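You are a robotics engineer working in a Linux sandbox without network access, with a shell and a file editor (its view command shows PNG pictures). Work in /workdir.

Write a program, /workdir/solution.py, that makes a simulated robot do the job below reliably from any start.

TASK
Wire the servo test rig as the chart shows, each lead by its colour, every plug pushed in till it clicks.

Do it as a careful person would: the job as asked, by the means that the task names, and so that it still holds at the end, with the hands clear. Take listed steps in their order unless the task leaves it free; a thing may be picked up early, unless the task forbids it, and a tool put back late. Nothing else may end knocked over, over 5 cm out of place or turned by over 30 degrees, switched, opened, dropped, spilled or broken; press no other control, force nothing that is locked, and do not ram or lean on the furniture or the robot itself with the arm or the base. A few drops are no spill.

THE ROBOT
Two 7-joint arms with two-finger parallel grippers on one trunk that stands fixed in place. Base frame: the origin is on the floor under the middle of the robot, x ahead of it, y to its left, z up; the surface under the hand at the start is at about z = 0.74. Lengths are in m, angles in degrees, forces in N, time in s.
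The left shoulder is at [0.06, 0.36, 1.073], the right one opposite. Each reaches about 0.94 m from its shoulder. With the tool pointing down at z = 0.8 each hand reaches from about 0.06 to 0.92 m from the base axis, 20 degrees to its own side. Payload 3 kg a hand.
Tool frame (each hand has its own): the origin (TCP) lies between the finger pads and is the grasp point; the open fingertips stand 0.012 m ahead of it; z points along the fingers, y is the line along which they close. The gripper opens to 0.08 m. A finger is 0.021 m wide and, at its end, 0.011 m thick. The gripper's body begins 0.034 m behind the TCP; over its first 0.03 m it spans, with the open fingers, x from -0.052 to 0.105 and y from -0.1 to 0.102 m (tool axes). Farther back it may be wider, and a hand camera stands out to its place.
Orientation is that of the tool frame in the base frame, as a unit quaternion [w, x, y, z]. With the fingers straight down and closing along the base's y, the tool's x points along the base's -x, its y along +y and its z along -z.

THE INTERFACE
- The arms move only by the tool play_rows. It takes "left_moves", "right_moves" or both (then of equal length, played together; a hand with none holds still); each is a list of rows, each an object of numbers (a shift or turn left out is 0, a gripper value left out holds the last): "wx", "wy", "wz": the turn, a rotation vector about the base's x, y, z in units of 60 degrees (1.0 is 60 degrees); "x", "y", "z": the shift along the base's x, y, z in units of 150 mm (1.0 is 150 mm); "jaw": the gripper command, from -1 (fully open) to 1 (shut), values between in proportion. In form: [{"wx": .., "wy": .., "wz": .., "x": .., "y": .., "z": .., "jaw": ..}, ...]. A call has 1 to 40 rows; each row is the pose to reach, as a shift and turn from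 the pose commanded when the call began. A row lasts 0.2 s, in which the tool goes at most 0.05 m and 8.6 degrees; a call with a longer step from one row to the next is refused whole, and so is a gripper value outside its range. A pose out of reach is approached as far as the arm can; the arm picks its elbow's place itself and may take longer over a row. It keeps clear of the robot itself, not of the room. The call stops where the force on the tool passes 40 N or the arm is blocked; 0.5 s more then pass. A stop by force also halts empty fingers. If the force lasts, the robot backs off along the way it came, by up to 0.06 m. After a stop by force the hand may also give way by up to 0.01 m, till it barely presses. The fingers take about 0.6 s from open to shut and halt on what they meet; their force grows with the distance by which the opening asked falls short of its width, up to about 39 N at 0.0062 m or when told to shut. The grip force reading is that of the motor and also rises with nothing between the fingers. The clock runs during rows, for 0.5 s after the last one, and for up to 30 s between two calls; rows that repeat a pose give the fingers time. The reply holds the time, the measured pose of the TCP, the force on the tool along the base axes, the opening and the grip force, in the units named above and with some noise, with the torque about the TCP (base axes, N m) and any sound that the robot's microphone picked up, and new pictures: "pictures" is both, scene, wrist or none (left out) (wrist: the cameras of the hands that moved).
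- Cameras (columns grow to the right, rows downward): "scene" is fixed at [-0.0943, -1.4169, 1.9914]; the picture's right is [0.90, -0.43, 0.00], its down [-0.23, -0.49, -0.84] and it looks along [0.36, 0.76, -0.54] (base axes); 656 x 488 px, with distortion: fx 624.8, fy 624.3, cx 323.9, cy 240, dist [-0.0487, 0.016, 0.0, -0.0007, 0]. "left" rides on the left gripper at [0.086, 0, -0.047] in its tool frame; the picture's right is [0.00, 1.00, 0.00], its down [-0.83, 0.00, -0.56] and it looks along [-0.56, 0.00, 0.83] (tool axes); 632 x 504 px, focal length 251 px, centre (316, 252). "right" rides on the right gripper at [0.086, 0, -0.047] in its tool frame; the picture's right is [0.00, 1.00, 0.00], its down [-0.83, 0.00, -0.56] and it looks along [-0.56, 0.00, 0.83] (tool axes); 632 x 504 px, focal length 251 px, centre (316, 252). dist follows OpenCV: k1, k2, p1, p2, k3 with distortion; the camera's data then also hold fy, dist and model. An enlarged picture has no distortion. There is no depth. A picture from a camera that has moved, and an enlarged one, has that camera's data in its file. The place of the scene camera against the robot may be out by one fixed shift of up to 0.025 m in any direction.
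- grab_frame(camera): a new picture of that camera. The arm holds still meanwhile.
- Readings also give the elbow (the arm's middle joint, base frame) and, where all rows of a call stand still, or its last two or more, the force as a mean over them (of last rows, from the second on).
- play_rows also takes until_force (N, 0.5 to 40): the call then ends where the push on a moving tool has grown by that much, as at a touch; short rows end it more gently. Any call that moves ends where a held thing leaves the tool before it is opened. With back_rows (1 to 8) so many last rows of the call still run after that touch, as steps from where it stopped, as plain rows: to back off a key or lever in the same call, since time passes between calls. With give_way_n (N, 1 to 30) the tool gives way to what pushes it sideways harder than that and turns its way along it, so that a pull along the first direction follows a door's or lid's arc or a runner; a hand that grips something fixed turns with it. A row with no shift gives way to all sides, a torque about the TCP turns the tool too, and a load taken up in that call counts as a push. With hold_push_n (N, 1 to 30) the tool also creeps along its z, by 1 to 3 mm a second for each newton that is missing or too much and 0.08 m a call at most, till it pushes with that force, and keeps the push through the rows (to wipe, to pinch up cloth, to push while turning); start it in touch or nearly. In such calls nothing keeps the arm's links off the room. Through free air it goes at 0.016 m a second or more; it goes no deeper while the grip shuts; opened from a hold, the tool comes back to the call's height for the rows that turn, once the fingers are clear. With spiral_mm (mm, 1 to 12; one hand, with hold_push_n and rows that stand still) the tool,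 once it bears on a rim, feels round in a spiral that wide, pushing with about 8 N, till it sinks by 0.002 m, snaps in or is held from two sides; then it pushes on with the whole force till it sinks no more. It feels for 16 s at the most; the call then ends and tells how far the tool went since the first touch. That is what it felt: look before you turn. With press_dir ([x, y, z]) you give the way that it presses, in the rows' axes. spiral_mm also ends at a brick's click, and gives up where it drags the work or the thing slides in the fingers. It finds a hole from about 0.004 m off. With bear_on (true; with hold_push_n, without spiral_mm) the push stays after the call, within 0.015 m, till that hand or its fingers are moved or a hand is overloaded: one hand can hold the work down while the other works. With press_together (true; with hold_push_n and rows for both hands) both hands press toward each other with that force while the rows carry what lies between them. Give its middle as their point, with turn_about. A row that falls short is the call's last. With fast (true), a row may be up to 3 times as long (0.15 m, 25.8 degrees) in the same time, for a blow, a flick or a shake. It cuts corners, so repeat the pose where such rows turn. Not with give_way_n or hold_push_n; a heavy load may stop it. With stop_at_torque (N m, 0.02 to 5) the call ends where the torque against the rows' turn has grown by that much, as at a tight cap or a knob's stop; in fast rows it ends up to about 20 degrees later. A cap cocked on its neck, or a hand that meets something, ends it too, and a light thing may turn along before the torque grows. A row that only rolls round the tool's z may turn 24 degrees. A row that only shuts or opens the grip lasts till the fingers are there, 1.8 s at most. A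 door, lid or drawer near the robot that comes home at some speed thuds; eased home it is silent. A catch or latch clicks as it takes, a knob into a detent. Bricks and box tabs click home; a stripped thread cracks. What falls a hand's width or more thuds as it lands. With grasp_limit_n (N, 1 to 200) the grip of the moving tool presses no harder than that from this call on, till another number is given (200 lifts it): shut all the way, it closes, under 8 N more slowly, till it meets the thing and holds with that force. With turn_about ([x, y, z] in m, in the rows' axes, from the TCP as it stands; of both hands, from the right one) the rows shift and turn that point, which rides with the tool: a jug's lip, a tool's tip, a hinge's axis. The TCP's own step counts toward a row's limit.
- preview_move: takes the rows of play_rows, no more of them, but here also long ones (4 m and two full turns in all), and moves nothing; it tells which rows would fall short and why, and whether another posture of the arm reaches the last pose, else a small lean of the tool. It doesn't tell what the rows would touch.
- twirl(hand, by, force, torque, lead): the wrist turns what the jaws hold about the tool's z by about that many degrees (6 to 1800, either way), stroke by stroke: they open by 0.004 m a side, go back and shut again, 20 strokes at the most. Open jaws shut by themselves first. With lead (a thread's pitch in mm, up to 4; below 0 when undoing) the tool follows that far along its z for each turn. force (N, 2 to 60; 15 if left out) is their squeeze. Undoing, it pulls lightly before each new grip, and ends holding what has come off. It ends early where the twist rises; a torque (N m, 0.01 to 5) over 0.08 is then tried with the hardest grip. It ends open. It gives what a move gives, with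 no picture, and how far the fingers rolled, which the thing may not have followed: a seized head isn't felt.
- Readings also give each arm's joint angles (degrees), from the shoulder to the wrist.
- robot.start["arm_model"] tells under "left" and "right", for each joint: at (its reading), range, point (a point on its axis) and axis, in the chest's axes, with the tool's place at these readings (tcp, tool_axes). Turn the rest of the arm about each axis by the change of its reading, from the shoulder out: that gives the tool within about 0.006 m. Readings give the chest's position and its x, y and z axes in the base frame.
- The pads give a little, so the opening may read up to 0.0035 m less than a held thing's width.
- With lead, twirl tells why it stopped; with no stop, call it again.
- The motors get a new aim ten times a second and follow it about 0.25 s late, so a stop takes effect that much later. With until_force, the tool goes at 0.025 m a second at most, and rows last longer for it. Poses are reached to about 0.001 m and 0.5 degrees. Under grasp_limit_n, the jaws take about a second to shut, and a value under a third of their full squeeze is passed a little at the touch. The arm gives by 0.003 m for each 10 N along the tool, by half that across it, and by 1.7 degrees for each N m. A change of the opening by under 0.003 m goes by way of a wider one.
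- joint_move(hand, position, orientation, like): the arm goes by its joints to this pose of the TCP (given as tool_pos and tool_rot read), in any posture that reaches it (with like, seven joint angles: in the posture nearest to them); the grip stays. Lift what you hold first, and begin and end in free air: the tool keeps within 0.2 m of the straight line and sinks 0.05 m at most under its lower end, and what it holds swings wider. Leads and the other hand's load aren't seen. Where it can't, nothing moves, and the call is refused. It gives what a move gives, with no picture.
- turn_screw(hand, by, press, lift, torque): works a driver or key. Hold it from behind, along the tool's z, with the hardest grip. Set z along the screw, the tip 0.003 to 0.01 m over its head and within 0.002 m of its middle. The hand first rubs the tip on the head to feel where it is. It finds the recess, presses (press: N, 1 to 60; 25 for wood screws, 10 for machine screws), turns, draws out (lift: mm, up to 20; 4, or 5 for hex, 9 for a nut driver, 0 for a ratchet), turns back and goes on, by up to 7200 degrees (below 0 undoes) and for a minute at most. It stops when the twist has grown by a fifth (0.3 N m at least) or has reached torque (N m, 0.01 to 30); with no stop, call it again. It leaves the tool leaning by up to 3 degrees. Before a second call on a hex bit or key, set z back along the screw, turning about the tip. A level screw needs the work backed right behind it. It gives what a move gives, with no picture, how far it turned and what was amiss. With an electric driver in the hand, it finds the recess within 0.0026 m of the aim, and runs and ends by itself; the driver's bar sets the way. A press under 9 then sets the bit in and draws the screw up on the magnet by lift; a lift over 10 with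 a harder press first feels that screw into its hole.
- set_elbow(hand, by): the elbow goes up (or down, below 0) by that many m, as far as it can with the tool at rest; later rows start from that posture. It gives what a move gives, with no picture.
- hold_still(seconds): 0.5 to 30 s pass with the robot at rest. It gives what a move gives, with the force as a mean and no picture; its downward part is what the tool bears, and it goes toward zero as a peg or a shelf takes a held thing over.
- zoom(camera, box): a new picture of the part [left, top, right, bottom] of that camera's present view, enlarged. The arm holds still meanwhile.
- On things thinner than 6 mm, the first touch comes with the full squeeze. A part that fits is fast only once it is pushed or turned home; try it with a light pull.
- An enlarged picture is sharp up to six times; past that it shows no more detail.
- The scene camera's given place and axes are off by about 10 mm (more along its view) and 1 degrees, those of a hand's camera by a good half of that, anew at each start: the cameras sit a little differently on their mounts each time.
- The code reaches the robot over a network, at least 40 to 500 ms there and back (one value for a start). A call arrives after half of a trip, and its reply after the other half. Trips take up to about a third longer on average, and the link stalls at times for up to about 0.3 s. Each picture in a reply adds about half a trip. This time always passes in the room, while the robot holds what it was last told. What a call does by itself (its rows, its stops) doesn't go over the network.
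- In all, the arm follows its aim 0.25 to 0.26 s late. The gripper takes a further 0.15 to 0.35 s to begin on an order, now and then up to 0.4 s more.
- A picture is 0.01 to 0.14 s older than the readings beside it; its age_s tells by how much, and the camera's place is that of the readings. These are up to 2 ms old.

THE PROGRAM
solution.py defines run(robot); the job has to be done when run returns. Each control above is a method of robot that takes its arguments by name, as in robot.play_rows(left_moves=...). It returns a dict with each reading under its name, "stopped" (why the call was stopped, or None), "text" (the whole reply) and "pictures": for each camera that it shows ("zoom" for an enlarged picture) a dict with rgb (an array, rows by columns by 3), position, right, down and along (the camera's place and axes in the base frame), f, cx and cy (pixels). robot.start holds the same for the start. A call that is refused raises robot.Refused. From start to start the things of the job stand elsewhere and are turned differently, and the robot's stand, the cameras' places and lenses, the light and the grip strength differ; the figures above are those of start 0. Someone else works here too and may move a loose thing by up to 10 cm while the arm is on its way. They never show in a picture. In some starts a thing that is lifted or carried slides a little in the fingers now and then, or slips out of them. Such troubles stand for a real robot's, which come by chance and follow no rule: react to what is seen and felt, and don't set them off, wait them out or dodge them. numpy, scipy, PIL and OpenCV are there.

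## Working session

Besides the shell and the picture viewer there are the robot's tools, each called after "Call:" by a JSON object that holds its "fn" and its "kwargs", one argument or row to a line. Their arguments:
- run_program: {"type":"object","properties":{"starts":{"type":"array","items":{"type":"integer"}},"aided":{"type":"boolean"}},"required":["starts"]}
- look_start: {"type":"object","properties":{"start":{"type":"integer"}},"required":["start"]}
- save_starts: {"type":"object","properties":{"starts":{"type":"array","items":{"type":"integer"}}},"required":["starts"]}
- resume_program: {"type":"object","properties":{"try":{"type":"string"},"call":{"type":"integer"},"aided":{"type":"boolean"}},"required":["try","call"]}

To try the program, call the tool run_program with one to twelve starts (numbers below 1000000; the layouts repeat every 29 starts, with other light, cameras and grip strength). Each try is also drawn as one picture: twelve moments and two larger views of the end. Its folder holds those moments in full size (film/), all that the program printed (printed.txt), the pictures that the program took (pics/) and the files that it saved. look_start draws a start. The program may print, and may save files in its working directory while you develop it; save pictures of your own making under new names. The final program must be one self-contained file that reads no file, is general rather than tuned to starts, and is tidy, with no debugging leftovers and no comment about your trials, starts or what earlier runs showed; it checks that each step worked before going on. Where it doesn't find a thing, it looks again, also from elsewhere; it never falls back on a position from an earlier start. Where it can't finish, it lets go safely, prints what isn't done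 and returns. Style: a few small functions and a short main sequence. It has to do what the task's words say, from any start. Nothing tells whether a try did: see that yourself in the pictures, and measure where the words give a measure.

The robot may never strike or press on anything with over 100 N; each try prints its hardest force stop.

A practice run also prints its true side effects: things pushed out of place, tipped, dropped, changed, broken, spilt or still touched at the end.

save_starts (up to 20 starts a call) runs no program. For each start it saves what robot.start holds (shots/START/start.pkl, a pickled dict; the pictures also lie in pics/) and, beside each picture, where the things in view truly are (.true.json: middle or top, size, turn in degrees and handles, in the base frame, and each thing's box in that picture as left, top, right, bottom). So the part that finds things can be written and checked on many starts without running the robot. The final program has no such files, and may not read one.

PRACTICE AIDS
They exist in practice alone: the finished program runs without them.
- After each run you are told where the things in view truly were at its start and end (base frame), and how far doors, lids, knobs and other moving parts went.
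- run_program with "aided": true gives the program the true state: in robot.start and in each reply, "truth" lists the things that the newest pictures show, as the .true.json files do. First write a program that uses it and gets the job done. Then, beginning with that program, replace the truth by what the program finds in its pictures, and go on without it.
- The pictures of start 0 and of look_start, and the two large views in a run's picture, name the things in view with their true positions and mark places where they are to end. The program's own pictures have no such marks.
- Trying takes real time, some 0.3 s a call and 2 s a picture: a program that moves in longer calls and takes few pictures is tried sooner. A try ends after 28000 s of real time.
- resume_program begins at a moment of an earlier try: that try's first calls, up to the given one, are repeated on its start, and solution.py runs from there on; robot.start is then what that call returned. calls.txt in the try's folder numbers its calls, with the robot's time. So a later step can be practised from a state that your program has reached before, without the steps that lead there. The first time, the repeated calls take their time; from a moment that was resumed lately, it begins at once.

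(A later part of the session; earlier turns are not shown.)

```bash
cd /workdir; cat src/a_base.py src/c_hand.py; cat dev/an.py dev/sv.py dev/faults.py dev/proxy.py
```

```text
"""Wire the servo test rig as its chart shows, each plug pushed in till it clicks.

The leads are first laid out clear of the rig, since a springy lead shoves its loose plug against the
modules when the other plug is carried to its socket. Lengths are in m, angles in degrees, forces in N.
"""
from collections import namedtuple
from contextlib import suppress

import cv2
import numpy as np
from scipy.optimize import least_squares
from scipy.spatial.transform import Rotation

UP = np.array([0.0, 0.0, 1.0])
CAMERA_AT = np.array([0.086, 0.0, -0.047])
CAMERA_AXES = np.array([[0, 1, 0], [-0.8268, 0, -0.5625], [-0.5625, 0, 0.8268]]).T
TILT = 15.0

# A socket: its place to the left of POWER, half width and half height, corner radius, its panel's brightness.
Socket = namedtuple("Socket", "left half corner panel")
SOCKETS = {
    "emergency stop OUT": Socket(0.220, (0.0023, 0.0023), 0.0023, 0.9),
    "power unit OUT": Socket(0.130, (0.0033, 0.0033), 0.0033, 1.0),
    "controller STOP": Socket(0.048, (0.0023, 0.0023), 0.0023, 0.35),
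    "controller POWER": Socket(0.0, (0.0033, 0.0033), 0.0033, 0.35),
    "controller BUS": Socket(-0.048, (0.0065, 0.0045), 0.0, 0.35),
    "wrist servo IN": Socket(-0.118, (0.0065, 0.0045), 0.0, 0.05),
    "wrist servo OUT": Socket(-0.162, (0.0065, 0.0045), 0.0, 0.05),
    "base servo IN": Socket(-0.228, (0.0065, 0.0045), 0.0, 0.05),
    "base servo OUT": Socket(-0.272, (0.0065, 0.0045), 0.0, 0.05),
}
SOCKET_HEIGHT = 0.042

# The chart: a lead's sockets, the length of its plugs' tips, its side of the rig and its tone against the bench.
Lead = namedtuple("Lead", "colour first second tip side hue darkest")
YELLOW = Lead("yellow", "controller STOP", "emergency stop OUT", 0.015, 1, (1.5, 0.48), -2.5)
WHITE = Lead("white", "wrist servo IN", "base servo OUT", 0.014, -1, (0.3, 0.03), -0.6)
GREEN = Lead("green", "controller BUS", "base servo IN", 0.014, -1, (-0.07, 0.6), -2.0)
RED = Lead("red", "controller POWER", "power unit OUT", 0.011, 1, (1.2, -0.45), -2.5)
LEADS = (YELLOW, WHITE, GREEN, RED)

# A plug: the middle of its body, where it points and how far its nose is raised.
Plug = namedtuple("Plug", "middle yaw pitch")
BODY = np.array([0.0135, 0.008, 0.0075])


def wrap(angle):
    return (angle + 180) % 360 - 180


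def turn(yaw, tilt=0.0, roll=0.0):
    """Axes (forward, left, up) after a turn to the left, a lift of the nose and a roll."""
    return Rotation.from_euler("ZYX", [yaw, -tilt, roll], degrees=True).as_matrix()


def tool_axes(yaw, tilt=TILT, roll=0.0):
    """The tool's axes with the fingers down and leaning forward by tilt, the camera behind them."""
    return turn(yaw, 0.0, roll) @ turn(0.0, tilt) @ np.diag([-1.0, 1.0, -1.0])


def grid(origin, rows, columns, size, step):
    """Points on a plane round origin, as a picture of half sizes `size` whose axes are rows and columns."""
    a, b = (np.arange(-round(s / step), round(s / step) + 1) * step for s in size)
    return origin + a[:, None, None] * rows + b[None, :, None] * columns


class View:
    """A hand camera's picture, with the pose of the tool it was taken at and the error of the mount."""

    def __init__(self, picture, tcp, mount, bench_tone=None):
        axes = np.stack([picture[k] for k in ("right", "down", "along")], 1)
        self.tool = Rotation.from_matrix(axes @ CAMERA_AXES.T).as_matrix()
        self.tcp, self.rgb, self.f = np.array(tcp), picture["rgb"].astype(np.float32), picture["f"]
        self.centre, self.bench_tone = np.array([picture["cx"], picture["cy"]]) - 0.5, bench_tone
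        self.set_mount(mount)

    def set_mount(self, mount):
        self.eye = self.tcp + self.tool @ (CAMERA_AT + mount[:3])
        self.axes = self.tool @ Rotation.from_rotvec(mount[3:]).as_matrix() @ CAMERA_AXES

    def project(self, points):
        local = (points - self.eye) @ self.axes
        return self.f * local[..., :2] / np.maximum(local[..., 2:], 1e-3) + self.centre

    def on_plane(self, pixels, point, normal):
        rays = np.c_[(pixels - self.centre) / self.f, np.ones(len(pixels))] @ self.axes.T
        return self.eye + rays * ((point - self.eye) @ normal / (rays @ normal))[:, None]

    def sample(self, points, image=None):
        """The picture's colours at these points, NaN outside it."""
        return cv2.remap(self.rgb if image is None else image, self.project(points).astype(np.float32), None,
                         cv2.INTER_LINEAR, borderMode=cv2.BORDER_CONSTANT, borderValue=(np.nan,) * 3)


class Rig:
    """Where the rig stands: the POWER socket and the turn of the front panels."""

    def __init__(self, pose):
        self.pose, self.origin, self.yaw = np.array(pose), np.array(pose[:3]), pose[3]
        self.axes, self.bench = turn(pose[3]), pose[2] - SOCKET_HEIGHT
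        self.ahead = self.axes[:, 0]

    def point(self, ahead, left, up=0.0):
        return self.origin + self.axes @ [ahead, left, up]

    def local(self, points):
        return (points - self.origin) @ self.axes

    def socket(self, name):
        return self.point(0.0, SOCKETS[name].left)


class Hand:
    """One arm with its camera. Poses are the TCP's place and the yaw, tilt and roll of tool_axes."""

    def __init__(self, robot, side):
        self.robot, self.side, self.sign = robot, side, 1 if side == "left" else -1
        self.mount, self.rig, self.bench_tone = np.zeros(6), None, None
        self.read(robot.start)

    def read(self, reply):
        w, x, y, z = reply[self.side + "_tool_rot"]
        self.tcp, self.axes = np.array(reply[self.side + "_tool_pos"]), Rotation.from_quat([x, y, z, w]).as_matrix()
        yaw, roll, pitch = Rotation.from_matrix(self.axes * [-1, 1, -1]).as_euler("ZXY", degrees=True)
        self.angles, self.joints = np.array([yaw, -pitch, roll]), reply[self.side + "_joint angles"]
        self.force, self.width = np.array(reply[self.side + "_force"]), reply[self.side + "_grip_width"]
        self.clicked = any(line.startswith("heard") and ("snap" in line or "click" in line)
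                           for line in reply["text"].splitlines())
        return not reply["stopped"] and "out of reach" not in reply["text"]

    def play(self, shifts, spins=None, opening=None, **options):
        """Play rows given in m and degrees; False if they were cut short."""
        spins = np.zeros_like(shifts) if spins is None else spins
        jaw = {} if opening is None else {"jaw": float(1 - opening / 0.04)}
        rows = [dict(zip(("x", "y", "z", "wx", "wy", "wz"), row.tolist()), **jaw)
                for row in np.c_[np.divide(shifts, 0.15), np.divide(spins, 60)]]
        return self.read(self.robot.play_rows(**{self.side + "_moves": rows}, **options))

    def shift(self, by, step=0.02, **options):
        count = int(np.clip(np.ceil(np.linalg.norm(by) / step), 1, 40))
        return self.play(np.linspace(0, 1, count + 1)[1:, None] * by, **options)

    def holds_plug(self):
        return 0.013 < self.width < 0.0165

    def grip(self, opening):
        self.play(np.zeros((1, 3)), opening=opening)

    def move(self, to, yaw=None, tilt=None, roll=0.0, step=0.04, **options):
        """Go straight to a pose; a yaw or tilt left out stays."""
        way = np.array(to) - self.tcp
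        change = np.array([0.0 if new is None else new - old for old, new in zip(self.angles, (yaw, tilt, roll))])
        count = np.clip(np.ceil(max(np.linalg.norm(way) / step, np.linalg.norm(change) / 7)), 1, 39)
        parts = np.r_[np.linspace(0, 1, int(count) + 1)[1:], 1]
        spins = [Rotation.from_matrix(tool_axes(*self.angles + part * change) @ self.axes.T).as_rotvec(degrees=True)
                 for part in parts]
        return self.play(parts[:, None] * way, spins, **options)

    def settle(self, to, yaw, tilt):
        """Move, then work off what the arm falls short by."""
        for _ in range(4):
            if not self.move(to, yaw, tilt, step=0.01):
                return False
            if np.linalg.norm(to - self.tcp) < 0.0006:
                break
        return True

    def look(self, at=None, radius=None):
        """A picture; with `at`, an enlarged one of what lies within radius of that point."""
        if at is None:
            picture = self.robot.grab_frame(camera=self.side)["pictures"][self.side]
        else:
            lens = self.robot.start["pictures"][self.side]
            whole = View(lens, self.tcp, self.mount)
            whole.tool = self.axes
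            whole.set_mount(self.mount)
            size = np.array(lens["rgb"].shape[1::-1])
            half = size / 2 * np.clip(2 * whole.f * radius / ((at - whole.eye) @ whole.axes[:, 2]) / size[1], 1 / 6, 0.95)
            middle = np.clip(whole.project(at), half, size - half)
            box = np.r_[middle - half, middle + half].round().astype(int).tolist()
            picture = self.robot.zoom(camera=self.side, box=box)["pictures"]["zoom"]
        return View(picture, self.tcp, self.mount, self.bench_tone)

    def face(self, point, distance, yaw, tilt, roll=0.0, **options):
        """Put the camera at this distance from a point, looking at it."""
        axes = tool_axes(yaw, tilt, roll)
        return self.move(point - axes @ (distance * CAMERA_AXES[:, 2] + CAMERA_AT), yaw, tilt, roll, **options)

    def rise(self, height):
        if self.tcp[2] < height:
            self.shift((height - self.tcp[2]) * UP)

    def raise_elbow(self):
        """Undo the sideways drift of the elbow, which would run the joints into their ends. Only in free air."""
        if abs(self.joints[2]) > 20:
            x, y, z, w = Rotation.from_matrix(self.axes).as_quat().tolist()
            with suppress(self.robot.Refused):
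                self.read(self.robot.joint_move(hand=self.side, position=self.tcp.tolist(), orientation=[w, x, y, z],
                                                like=[15, 28, 0, 90, 0, 86, 15]))

    def go_home(self):
        self.rise(0.9)
        self.move([0.52, 0.36 * self.sign, 1.05], 0.0, 0.0)
        self.raise_elbow()


class Arms:
    """Both hands: one works while the other waits at home."""

    def __init__(self, robot):
        self.busy, self.idle = Hand(robot, "left"), Hand(robot, "right")
        self.idle.go_home()

    def nearest(self, *points):
        """The hand that reaches all these points best."""
        busy, idle = (max(np.hypot(x - 0.06, y - 0.36 * hand.sign) for x, y, _ in points)
                      for hand in (self.busy, self.idle))
        if idle < busy - 0.04:
            self.busy.go_home()
            self.busy, self.idle = self.idle, self.busy
        return self.busy
import sys, re, glob
for d in sorted(glob.glob(f'/workdir/runs/{sys.argv[1]}_start*'), key=lambda d:int(d.split('start')[1])):
    L=open(d+'/log.txt').read().splitlines()
    c=lambda k:sum(l.strip().startswith(k) for l in L)
    print(d.split('/')[-1], 'find',c('find'),'grasp',c('grasp'),'held',c('held'),'push',c('push'),'calib',c('calib'), L[-1][:70])
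    for l in L:
        s=l.strip(); bad=s.startswith(('!','close','again','cable','no cable','note'))
        if s.startswith('push') and 'False' in s: bad=True
        if s.startswith('grasp') and ('False' in s or not .0145<float(s.split()[-1])<.016): bad=True
        if s.startswith('held'):
            t=s.replace('[',' ').replace(']',' ').replace(',',' ').split()
            bad='None' in s or float(t[3])<.9 or not 13<float(t[5])<18.5 or not 0<float(t[6])<.008 or not -.0105<float(t[8])<-.0058
        if bad: print('     ',s[:150])
import sys; sys.path.insert(0,'/workdir/dev')
from data import *; from mont import mont
run=sys.argv[1]; ns=[int(a) for a in sys.argv[4:]]
S=shots(run)
F=[s['file'] for n in ns for s in S if s['n']==n]
mont(F,'/workdir/pics/m.png',int(sys.argv[2]),True,float(sys.argv[3]))
_rng = None; _faults = [0, 0]
def rng():
    global _rng
    if _rng is None: _rng = np.random.default_rng(int(ROBOT.start['pictures']['left']['rgb'].sum()))
    return _rng
_move = Hand.move
def _faulty(self, to, yaw=None, tilt=None, roll=0.0, step=0.04, **o):
    if self.rig and self.holds_plug() and self.rig.bench + 0.025 < self.tcp[2] < 0.83 and to[2] < .83 and _faults[0] < DROPS and rng().random() < PDROP:
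        f = rng().random(); _faults[0] += 1
        _move(self, self.tcp + f * (np.array(to) - self.tcp), None if yaw is None else self.angles[0] + f * (yaw - self.angles[0]), None if tilt is None else self.angles[1] + f * (tilt - self.angles[1]), roll, step)
        self.grip(0.022); self.grip(0.0)
        log('   note DROP', ROBOT.n, self.rig.local(self.tcp).round(3), round(self.angles[0]), self.width)
        return False
    return _move(self, to, yaw, tilt, roll, step, **o)
Hand.move = _faulty
_push = push_home
def push_home(hand):
    import inspect
    fr = inspect.stack()[1]
    if fr.function == 'plug_in' and _faults[1] < HALVES and rng().random() < 0.2:
        _faults[1] += 1; short = rng().uniform(0.002, 0.008)
        hand.shift((0.005 + fr.frame.f_locals['lead'].tip - short) * hand.rig.ahead, step=0.001, until_force=5)
        hand.grip(0.03); hand.shift(0.04 * UP); hand.grip(0.0)
        log('   note HALF', ROBOT.n, short)
        return False
    return _push(hand)
DROPS, PDROP, HALVES = 4, 0.1, 1
import pickle as _pickle, time as _time
_logf = open('log.txt', 'w')
def log(*a):
    print(*[np.round(x, 4).tolist() if isinstance(x, np.ndarray) else round(float(x), 4) if isinstance(x, float) else x for x in a], file=_logf, flush=True)
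class Proxy:
    def __init__(s, robot):
        s.r, s.start, s.Refused, s.last, s.shots, s.n, s.tag = robot, robot.start, robot.Refused, robot.start, [], 0, ''
        s.elbow_ = 0; s.truth = robot.start.get('truth'); s.calls = open('moves.txt', 'w')
    def __getattr__(s, name):
        def call(**kw):
            r = getattr(s.r, name)(**kw)
            if name != 'preview_move': s.n += 1
            if 'truth' in r: s.truth = r['truth']
            if 'clock' in r:
                s.last = r
                h = 'left' if 'left_moves' in kw or kw.get('hand') == 'left' else 'right'
                extra = [l for l in r['text'].split('\n') if not l.startswith(('left_', 'right_', 'chest', 'clock', 'truth', 'left joints', 'right joints', 'stop'))]
                s.elbow = max(getattr(s, 'elbow_', 0), r['left_elbow'][1]); s.elbow_ = s.elbow
                if any(('reach' in l or 'heard' in l and 'snap' not in l) for l in extra): log('   !', s.n, [l[:160] for l in extra])
                print(s.n, r['clock'], h[0], r[h + '_tool_pos'], 'F', r[h + '_force'], 'w', r[h + '_grip_width'], 'j', [round(a) for a in r[h + '_joint angles']], (r['stopped'] or '')[:110], *extra, file=s.calls, flush=True)
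                if r['stopped'] and 'as much as was asked' not in r['stopped'] and 'it sank' not in r['stopped']: log('   !!', s.n, r['stopped'][:150])
            for k, p in (r.get('pictures') or {}).items():
                h = kw.get('camera', k)
                meta = {a: b for a, b in p.items() if a != 'rgb'}
                import inspect
                who = [f.function for f in inspect.stack()[1:5]]
                s.shots.append(dict(meta, n=s.n, kind=k, side=h, who=who, tag=s.tag, pos=s.last.get(h + '_tool_pos'), rot=s.last.get(h + '_tool_rot'), width=s.last.get(h + '_grip_width'), truth=s.truth,
                                    tone=HANDS[h].bench_tone if h in HANDS else None, mount=HANDS[h].mount.copy() if h in HANDS else None, rig=HANDS[h].rig.pose if h in HANDS and HANDS[h].rig else None))
                _pickle.dump(s.shots, open('shots.pkl', 'wb'))
            return r
        return call
HANDS = {}
_init = Hand.__init__
def _hook(self, robot, side):
    _init(self, robot, side); HANDS[side] = self
Hand.__init__ = _hook
_run = run
def run(robot):
    global ROBOT
    ROBOT = Proxy(robot); t = _time.time()
    try: _run(ROBOT)
    finally: log('real time', round(_time.time() - t), 'calls', ROBOT.n, 'pictures', len(ROBOT.shots), 'elbow', ROBOT.elbow_)
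```

```bash
cd /workdir; cat src/b_rig.py src/d_see.py; cat dev/data.py dev/mont.py
```

```text
def spot_rig(view, bench=0.74):
    """A rough place of the rig from the foot of the blue controller, or None."""
    points = grid(np.array([0.72, 0.05, bench + 0.004]), np.eye(3)[0], np.eye(3)[1], (0.22, 0.45), 0.001)
    top = view.sample(points)
    red, green, blue = np.moveaxis(np.nan_to_num(top / np.nanmedian(top[:200], (0, 1))), 2, 0)
    mask = ((red < 0.6 * blue) & (green < 0.8 * blue) & (blue > 0.25)).astype(np.uint8)
    _, labels, stats, _ = cv2.connectedComponentsWithStats(cv2.morphologyEx(mask, cv2.MORPH_CLOSE, np.ones((5, 5))))
    for label in 1 + np.argsort(-stats[1:, cv2.CC_STAT_AREA])[:3]:
        blob = points[labels == label]
        front = np.percentile(blob[:, 0], 1)
        foot = blob[blob[:, 0] < front + 0.01, 1]
        if len(blob) > 3000 and 0.13 < np.ptp(foot) < 0.175:
            return Rig([front, (foot.min() + foot.max()) / 2, bench + SOCKET_HEIGHT, 0.0])
    return None


def match_socket(view, rig, name, reach, step=0.00025):
    """The pixel where the socket shows within reach of its expected place, or None."""
    socket, middle = SOCKETS[name], rig.socket(name)
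    size = np.array(socket.half[::-1]) + 0.0035
    off = np.abs(grid(np.zeros(2), np.eye(2)[1], np.eye(2)[0], size, step)) - socket.half + socket.corner
    outside = np.linalg.norm(np.maximum(off, 0), axis=2) + np.minimum(off.max(2), 0) - socket.corner
    drawn = np.interp(outside, np.array([-0.5, 0.5, 2.3, 3.3]) * step, [0, 1, 1, socket.panel]).astype(np.float32)
    pixel = np.linalg.norm(middle - view.eye) / view.f / step
    slant = max((middle - view.eye) @ rig.axes[:, 0] / np.linalg.norm(middle - view.eye), 0.3)
    drawn = cv2.GaussianBlur(drawn, (0, 0), 0.7 * pixel, sigmaY=0.7 * pixel / slant)
    seen = view.sample(grid(middle, UP, rig.axes[:, 1], size + reach, step)).mean(2)
    if np.isnan(seen).any():
        return None
    score = cv2.matchTemplate(seen, drawn, cv2.TM_CCOEFF_NORMED)
    i, j = np.unravel_index(score[1:-1, 1:-1].argmax(), np.subtract(score.shape, 2))
    peak = score[i:i + 3, j:j + 3]
    if peak[1, 1] < max(0.6, peak.max()):
        return None
    fine = [(a - c) / (2 * (a - 2 * b + c)) for a, b, c in (peak[:, 1], peak[1])]
    up, left = (np.array([i, j]) + 1 + fine - np.subtract(score.shape, 1) / 2) * step
    return view.project(rig.point(0.0, socket.left + left, up))


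def fit_rig(views, rig):
    """The rig's pose and the camera's mount error that best explain the sockets in all views, or None."""
    fit, unit = np.r_[rig.pose, np.zeros(6)], np.array([0.01, 0.01, 0.01, 1.0] + [0.005] * 3 + [0.01] * 3)
    start = fit.copy()

    def misses(guess, found):
        for view in views:
            view.set_mount(guess[4:])
        rig = Rig(guess[:4])
        off = [(v.project(rig.socket(name)) - pixel) * np.linalg.norm(rig.socket(name) - v.eye) / v.f
               for v, name, pixel in found]
        return np.r_[np.ravel(off) / 0.00015, 0.3 * (guess - start) / unit]

    for reach, scale in ((0.014, 10.0), (0.006, 3.0), (0.002, 1.0)):
        misses(fit, [])
        found = [(v, name, match_socket(v, Rig(fit[:4]), name, reach)) for v in views for name in SOCKETS]
        found = [item for item in found if item[2] is not None]
        fit = least_squares(misses, fit, args=(found,), x_scale=unit, loss="cauchy", f_scale=scale).x
    good = np.linalg.norm(misses(fit, found)[:-10].reshape(-1, 2), axis=1) < 4
    fit_rig.found, fit_rig.res = found, misses(fit, found)[:-10].reshape(-1, 2) * .15  # dev
    return (Rig(fit[:4]), fit[4:]) if good.sum() >= 3.5 * len(views) else None


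def tones(rgb):
    """Warmth, greenness and brightness; shading leaves the first two alone, and blown-out white counts as warm."""
    red, green, blue = np.moveaxis(np.log(rgb + 8), -1, 0)
    glare = np.clip((rgb.min(-1) - 205) / 40, 0, 1)
    return np.stack([red - blue + 0.13 * glare, green - (red + blue) / 2, (red + green + blue) / 3], -1)


def bench_tone(view, rig):
    middle = rig.point(-0.15, rig.local(view.eye)[1], -SOCKET_HEIGHT)
    return np.nanmedian(tones(view.sample(grid(middle, *rig.axes.T[:2], (0.1, 0.25), 0.004))), (0, 1))


def colour_map(view, lead):
    """For each pixel, from 0 to 1, how surely it has the lead's colour."""
    tone, size = tones(cv2.GaussianBlur(view.rgb, (0, 0), 0.7)) - view.bench_tone, np.linalg.norm(lead.hue)
    along, across = tone[..., :2] @ lead.hue / size, tone[..., :2] @ [-lead.hue[1], lead.hue[0]] / size
    fits = (np.abs(across) < 0.07 + 0.3 * along) & (along < 1.6 * size) & (tone[..., 2] > lead.darkest)
    return (np.clip((along / size - 0.2) / 0.3, 0, 1) * fits).astype(np.float32)


def plug_parts(lead):
    """Corner points of a plug's body, boot, first bit of cable and tip, in its own axes."""
    signs = np.array([[x, y, z] for x in (-1, 1) for y in (-1, 1) for z in (-1, 1)])
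    ring = np.array([[0, np.cos(a), np.sin(a)] for a in np.arange(8) * np.pi / 4])
    body = np.vstack([signs * (BODY - 0.002 + bulge) for bulge in np.r_[0.002 * np.eye(3), 0.0014 * (1 - np.eye(3))]])
    boot, cable = (np.vstack([ring * r - [BODY[0] + x, 0, 0] for x, r in ends])
                   for ends in (((0, 0.0044), (0.01, 0.0029)), ((0.01, 0.002), (0.02, 0.002))))
    return body, boot, cable, signs * [lead.tip / 2, 0.0065, 0.0045] + [BODY[0] + lead.tip / 2, 0, 0]


class Outline:
    """Compares a plug's silhouette with a colour map round a point. The last of the parts may show any colour."""

    def __init__(self, view, colours, parts, point, radius):
        points = grid(point, *view.axes.T[:2], (radius, radius), radius / 32)
        seen = view.sample(points, colours)
        self.pixels, self.seen = view.project(points)[np.isfinite(seen)], seen[np.isfinite(seen)]
        self.view, self.parts, self.soft = view, parts, radius / 20
        self.scale = view.f / ((point - view.eye) @ view.axes[:, 2])

    def outside(self, plug):
        """For each part, how far every sample lies outside its silhouette, in m."""
        distances = []
        for part in self.parts:
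            corners = self.view.project(plug.middle + part @ turn(plug.yaw, plug.pitch).T)
            hull = corners[cv2.convexHull(corners.astype(np.float32), returnPoints=False).ravel()]
            normals = (np.roll(hull, -1, 0) - hull)[:, ::-1] * [1, -1]
            normals /= np.linalg.norm(normals, axis=1, keepdims=True) + 1e-9
            distances.append((normals @ self.pixels.T - np.sum(hull * normals, 1)[:, None]).max(0) / self.scale)
        return np.array(distances)

    def misses(self, plug):
        cover = np.clip(0.5 - self.outside(plug) / self.soft, 0, 1)
        drawn = cover[:-1].max(0)
        return drawn - self.seen * (1 - cover[-1] * (1 - drawn))

    def cost(self, plug):
        return np.sum(self.misses(plug) ** 2)

    def fit(self, pose, start, spread):
        """The best plug among all pose(values), the values being held loosely to their start."""
        best = least_squares(lambda steps: np.r_[self.misses(pose(start + steps * spread)), steps],
                             np.zeros(len(start)), method="lm", xtol=1e-3, ftol=1e-4, max_nfev=120)
        return pose(start + best.x * spread)

    def score(self, plug):
        """Near 1 where the body and the boot have the colour and what lies round the body has not."""
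        away = self.outside(plug)
        around = (away.min(0) > 0.0015) & (away[0] < 0.005)
        *filled, spill = (self.seen[part].sum() / max(part.sum(), 3) for part in (*(away[:-1][:2] < -0.0008), around))
        return min(filled) - spill


def fit_lying(outline, rig, middle, yaw):
    return outline.fit(lambda v: Plug(np.r_[v[:2], rig.bench + BODY[2]], wrap(v[2]), 0.0),
                       np.r_[middle[:2], yaw], [0.01, 0.01, 30])


def loose_plugs(view, rig, lead):
    """The lead's plugs that lie on the bench in a picture from above, the surest first."""
    middle = rig.point(-0.25, rig.local(view.eye)[1], BODY[2] - SOCKET_HEIGHT)
    points, colours, found = grid(middle, *rig.axes.T[:2], (0.24, 0.4), 0.001), colour_map(view, lead), []
    top = np.nan_to_num(view.sample(points, colours))
    blobs = cv2.GaussianBlur(top, (0, 0), 5) - cv2.GaussianBlur(top, (0, 0), 20)
    for _ in range(8):
        i, j = np.unravel_index(blobs.argmax(), blobs.shape)
        if blobs[i, j] < 0.4:
            break
        cv2.circle(blobs, (int(j), int(i)), 15, 0, -1)
        outline = Outline(view, colours, plug_parts(lead), points[i, j], 0.045)
        yaw = min(range(0, 360, 20), key=lambda yaw: outline.cost(Plug(points[i, j], yaw, 0.0)))
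        plug = min((fit_lying(outline, rig, points[i, j], yaw + flip) for flip in (0, 180)), key=outline.cost)
        nose = plug.middle + (BODY[0] + lead.tip) * turn(plug.yaw)[:, 0]
        ahead, left, _ = rig.local(nose)
        if ahead < 0.006 and abs(left) < 0.52 and all(np.linalg.norm(plug.middle - old.middle) > 0.012 for _, old in found):
            found.append((outline.score(plug), plug))
    loose_plugs.found = found  # dev
    return [plug for score, plug in sorted(found, key=lambda item: -item[0]) if score > 0.74]


def lying_plug(view, rig, lead, plug):
    """The plug's pose from a close picture, or None if it is no longer there."""
    colours = colour_map(view, lead)
    for radius in (0.05, 0.034):
        outline = Outline(view, colours, plug_parts(lead), plug.middle, radius)
        plug = fit_lying(outline, rig, plug.middle, plug.yaw)
    lying_plug.score = outline.score(plug)  # dev
    return plug if outline.score(plug) > 0.72 else None


def held_plug(view, rig, lead, pitch):
    """The plug between the fingers, whose pads hide a little of its sides, or None. Expected at this pitch."""
    def pose(values):
        return Plug(view.tcp + turn(rig.yaw, pitch) @ values[:3], rig.yaw, values[3])

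    start, (body, _, _, tip) = np.array([0.0045, 0.0, -0.008, pitch]), plug_parts(lead)
    colours = colour_map(view, lead)
    for kind, size in ((cv2.MORPH_CLOSE, 0.0008), (cv2.MORPH_OPEN, 0.0065)):
        colours = cv2.morphologyEx(colours, kind, np.ones((3, round(size * view.f / 0.08) | 1)))
    outline = Outline(view, colours, (body * [1, 0.97, 1], tip), pose(start).middle, 0.022)
    plug = outline.fit(pose, start, [0.002, 0.002, 0.003, 5])
    held_plug.score = outline.score(plug)  # dev
    return plug if outline.score(plug) > 0.6 else None


def socket_gap(view, rig, lead, name):
    """How far the lead's plug stands out of a socket, or None. Only what shows against the bench is used."""
    def pose(values):
        return Plug(rig.point(-BODY[0] - values[0], SOCKETS[name].left + values[1]), rig.yaw, 0.0)

    body, boot, _, tip = plug_parts(lead)
    outline = Outline(view, colour_map(view, lead), (body, boot, tip), pose([0.014, 0.0]).middle, 0.03)
    clear = rig.local(view.on_plane(outline.pixels, rig.bench * UP, UP))[:, 0] < -0.008
    outline.pixels, outline.seen = outline.pixels[clear], outline.seen[clear]
    gap = min(np.arange(0, lead.tip, 0.002), key=lambda gap: outline.cost(pose([gap, 0.0])))
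    plug = outline.fit(pose, np.array([gap, 0.0]), [0.01, 0.001])
    gap = -rig.local(plug.middle)[0] - BODY[0]
    socket_gap.score = outline.score(plug), gap  # dev
    return gap if outline.score(plug) > 0.6 and gap < lead.tip else None


def cable_points(view, rig, lead, plug):
    """Points and headings along the cable on the bench, from the plug's boot on as far as it can be followed."""
    colours, yaw = cv2.GaussianBlur(colour_map(view, lead), (0, 0), 1), plug.yaw
    point = plug.middle - 0.024 * turn(yaw)[:, 0] - 0.004 * UP
    for _ in range(28):
        yaws = yaw + np.arange(-40, 41, 4)
        ways = np.array([-turn(yaw)[:, 0] for yaw in yaws])
        seen = np.nan_to_num(view.sample(point + ways[:, None] * np.linspace(0.003, 0.012, 7)[:, None], colours)).mean(1)
        if seen.max() < 0.4:
            return
        yaw = np.average(yaws, weights=seen > 0.9 * seen.max())
        point = point - 0.008 * turn(yaw)[:, 0]
        yield point, wrap(yaw)


def stretches(view, lead, pixel):
    """The unbroken stretches of a lead in a picture with pixels of this size, each as a widened mask."""
    def disc(size):
        return cv2.getStructuringElement(cv2.MORPH_ELLIPSE, (round(size / pixel) | 1,) * 2)

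    mask = cv2.morphologyEx((colour_map(view, lead) > 0.5).astype(np.uint8), cv2.MORPH_OPEN, disc(0.002))
    _, labels, stats, _ = cv2.connectedComponentsWithStats(mask)
    large = 1 + np.flatnonzero(stats[1:, cv2.CC_STAT_AREA] * pixel ** 2 > 0.0002)
    return [cv2.dilate((labels == label).astype(np.uint8), disc(0.004)) > 0 for label in large]


def linked_end(view, lead, plugs):
    """If the lead runs both over and under another one, its plug on the side that lies on top; else None."""
    pixel = (view.eye - plugs[0].middle)[2] / view.f
    own = stretches(view, lead, pixel)
    for other in set(LEADS) - {lead}:
        others = stretches(view, other, pixel)
        touch = np.array([[np.any(a & b) for b in others] for a in own])
        if touch.size and touch.sum(0).max() > 1 and touch.sum(1).max() > 1:
            top = np.argwhere(own[touch.sum(1).argmax()])[:, ::-1]
            return min(plugs, key=lambda plug: np.linalg.norm(top - view.project(plug.middle), axis=1).min())
    return None
import pickle, glob, cv2, numpy as np
def shots(run):
    S = pickle.load(open(f'/workdir/runs/{run}/shots.pkl', 'rb'))
    F = sorted(f for f in glob.glob(f'/workdir/runs/{run}/pics/*.png') + glob.glob(f'/workdir/runs/{run}/pics/*.jpg') if '/000_' not in f)
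    assert len(F) == len(S), (len(F), len(S))
    for s, f in zip(S, F): s['file'] = f
    return S
def rgb(s): return cv2.imread(s['file'])[..., ::-1].copy()
import os
def load(*parts):
    g = {}
    exec(''.join(open(f'/workdir/{p}').read() + '\n' for p in parts), g)
    return g
def view(g, s, mount=None):
    p = dict(s, rgb=rgb(s))
    return g['View'](p, s['pos'], s['mount'] if mount is None else mount)
def runs(prefix): return sorted(os.path.basename(d) for d in glob.glob(f'/workdir/runs/{prefix}_start*'))
def prep(g, run, S, k, M):
    s = S[k]; v = view(g, s, M[run, s['side']] if M else None); rig = g['Rig'](s['rig'])
    f = [x for x in S if x['who'][1] == 'find_plugs' and x['side'] == s['side']][0]
    v.bench_tone = g['bench_tone'](view(g, f, M[run, s['side']] if M else None), rig)
    return v, rig
def overlay(g, v, lead, plugs, show_map=False):
    im = v.rgb[..., ::-1].astype(np.uint8).copy()
    if show_map: im = (im * .45 + g['colour_map'](v, lead)[..., None] * 140).astype(np.uint8)
    for p, col in plugs:
        for part in g['plug_parts'](lead)[:2]:
            c = v.project(p.middle + part @ g['turn'](p.yaw, p.pitch).T)
            cv2.polylines(im, [(cv2.convexHull(c.astype(np.float32)) * 16).astype(np.int32)], True, col, 1, cv2.LINE_AA, 4)
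    return im
import sys, cv2, numpy as np
def mont(files, out, cols=3, rot=True, scale=1.0):
    ims=[]
    for f in files:
        im=cv2.imread(f) if isinstance(f,str) else f
        if rot and im.shape[1]==632: im=cv2.rotate(im,cv2.ROTATE_180)
        c=np.zeros((504,656,3),np.uint8); h,w=im.shape[:2]
        if h>504 or w>656:
            k=min(504/h,656/w); im=cv2.resize(im,None,fx=k,fy=k,interpolation=cv2.INTER_AREA); h,w=im.shape[:2]
        c[:h,:w]=im[:504,:656]
        if isinstance(f,str): cv2.putText(c,f.split('/')[-1],(5,20),0,.6,(0,255,255),2)
        ims.append(c)
    while len(ims)%cols: ims.append(np.zeros_like(ims[0]))
    o=np.vstack([np.hstack(ims[i:i+cols]) for i in range(0,len(ims),cols)])
    if scale!=1: o=cv2.resize(o,None,fx=scale,fy=scale,interpolation=cv2.INTER_AREA)
    cv2.imwrite(out,o)
if __name__=='__main__':
    mont(sys.argv[3:], '/workdir/pics/m.png', int(sys.argv[1]), True, float(sys.argv[2]))
```

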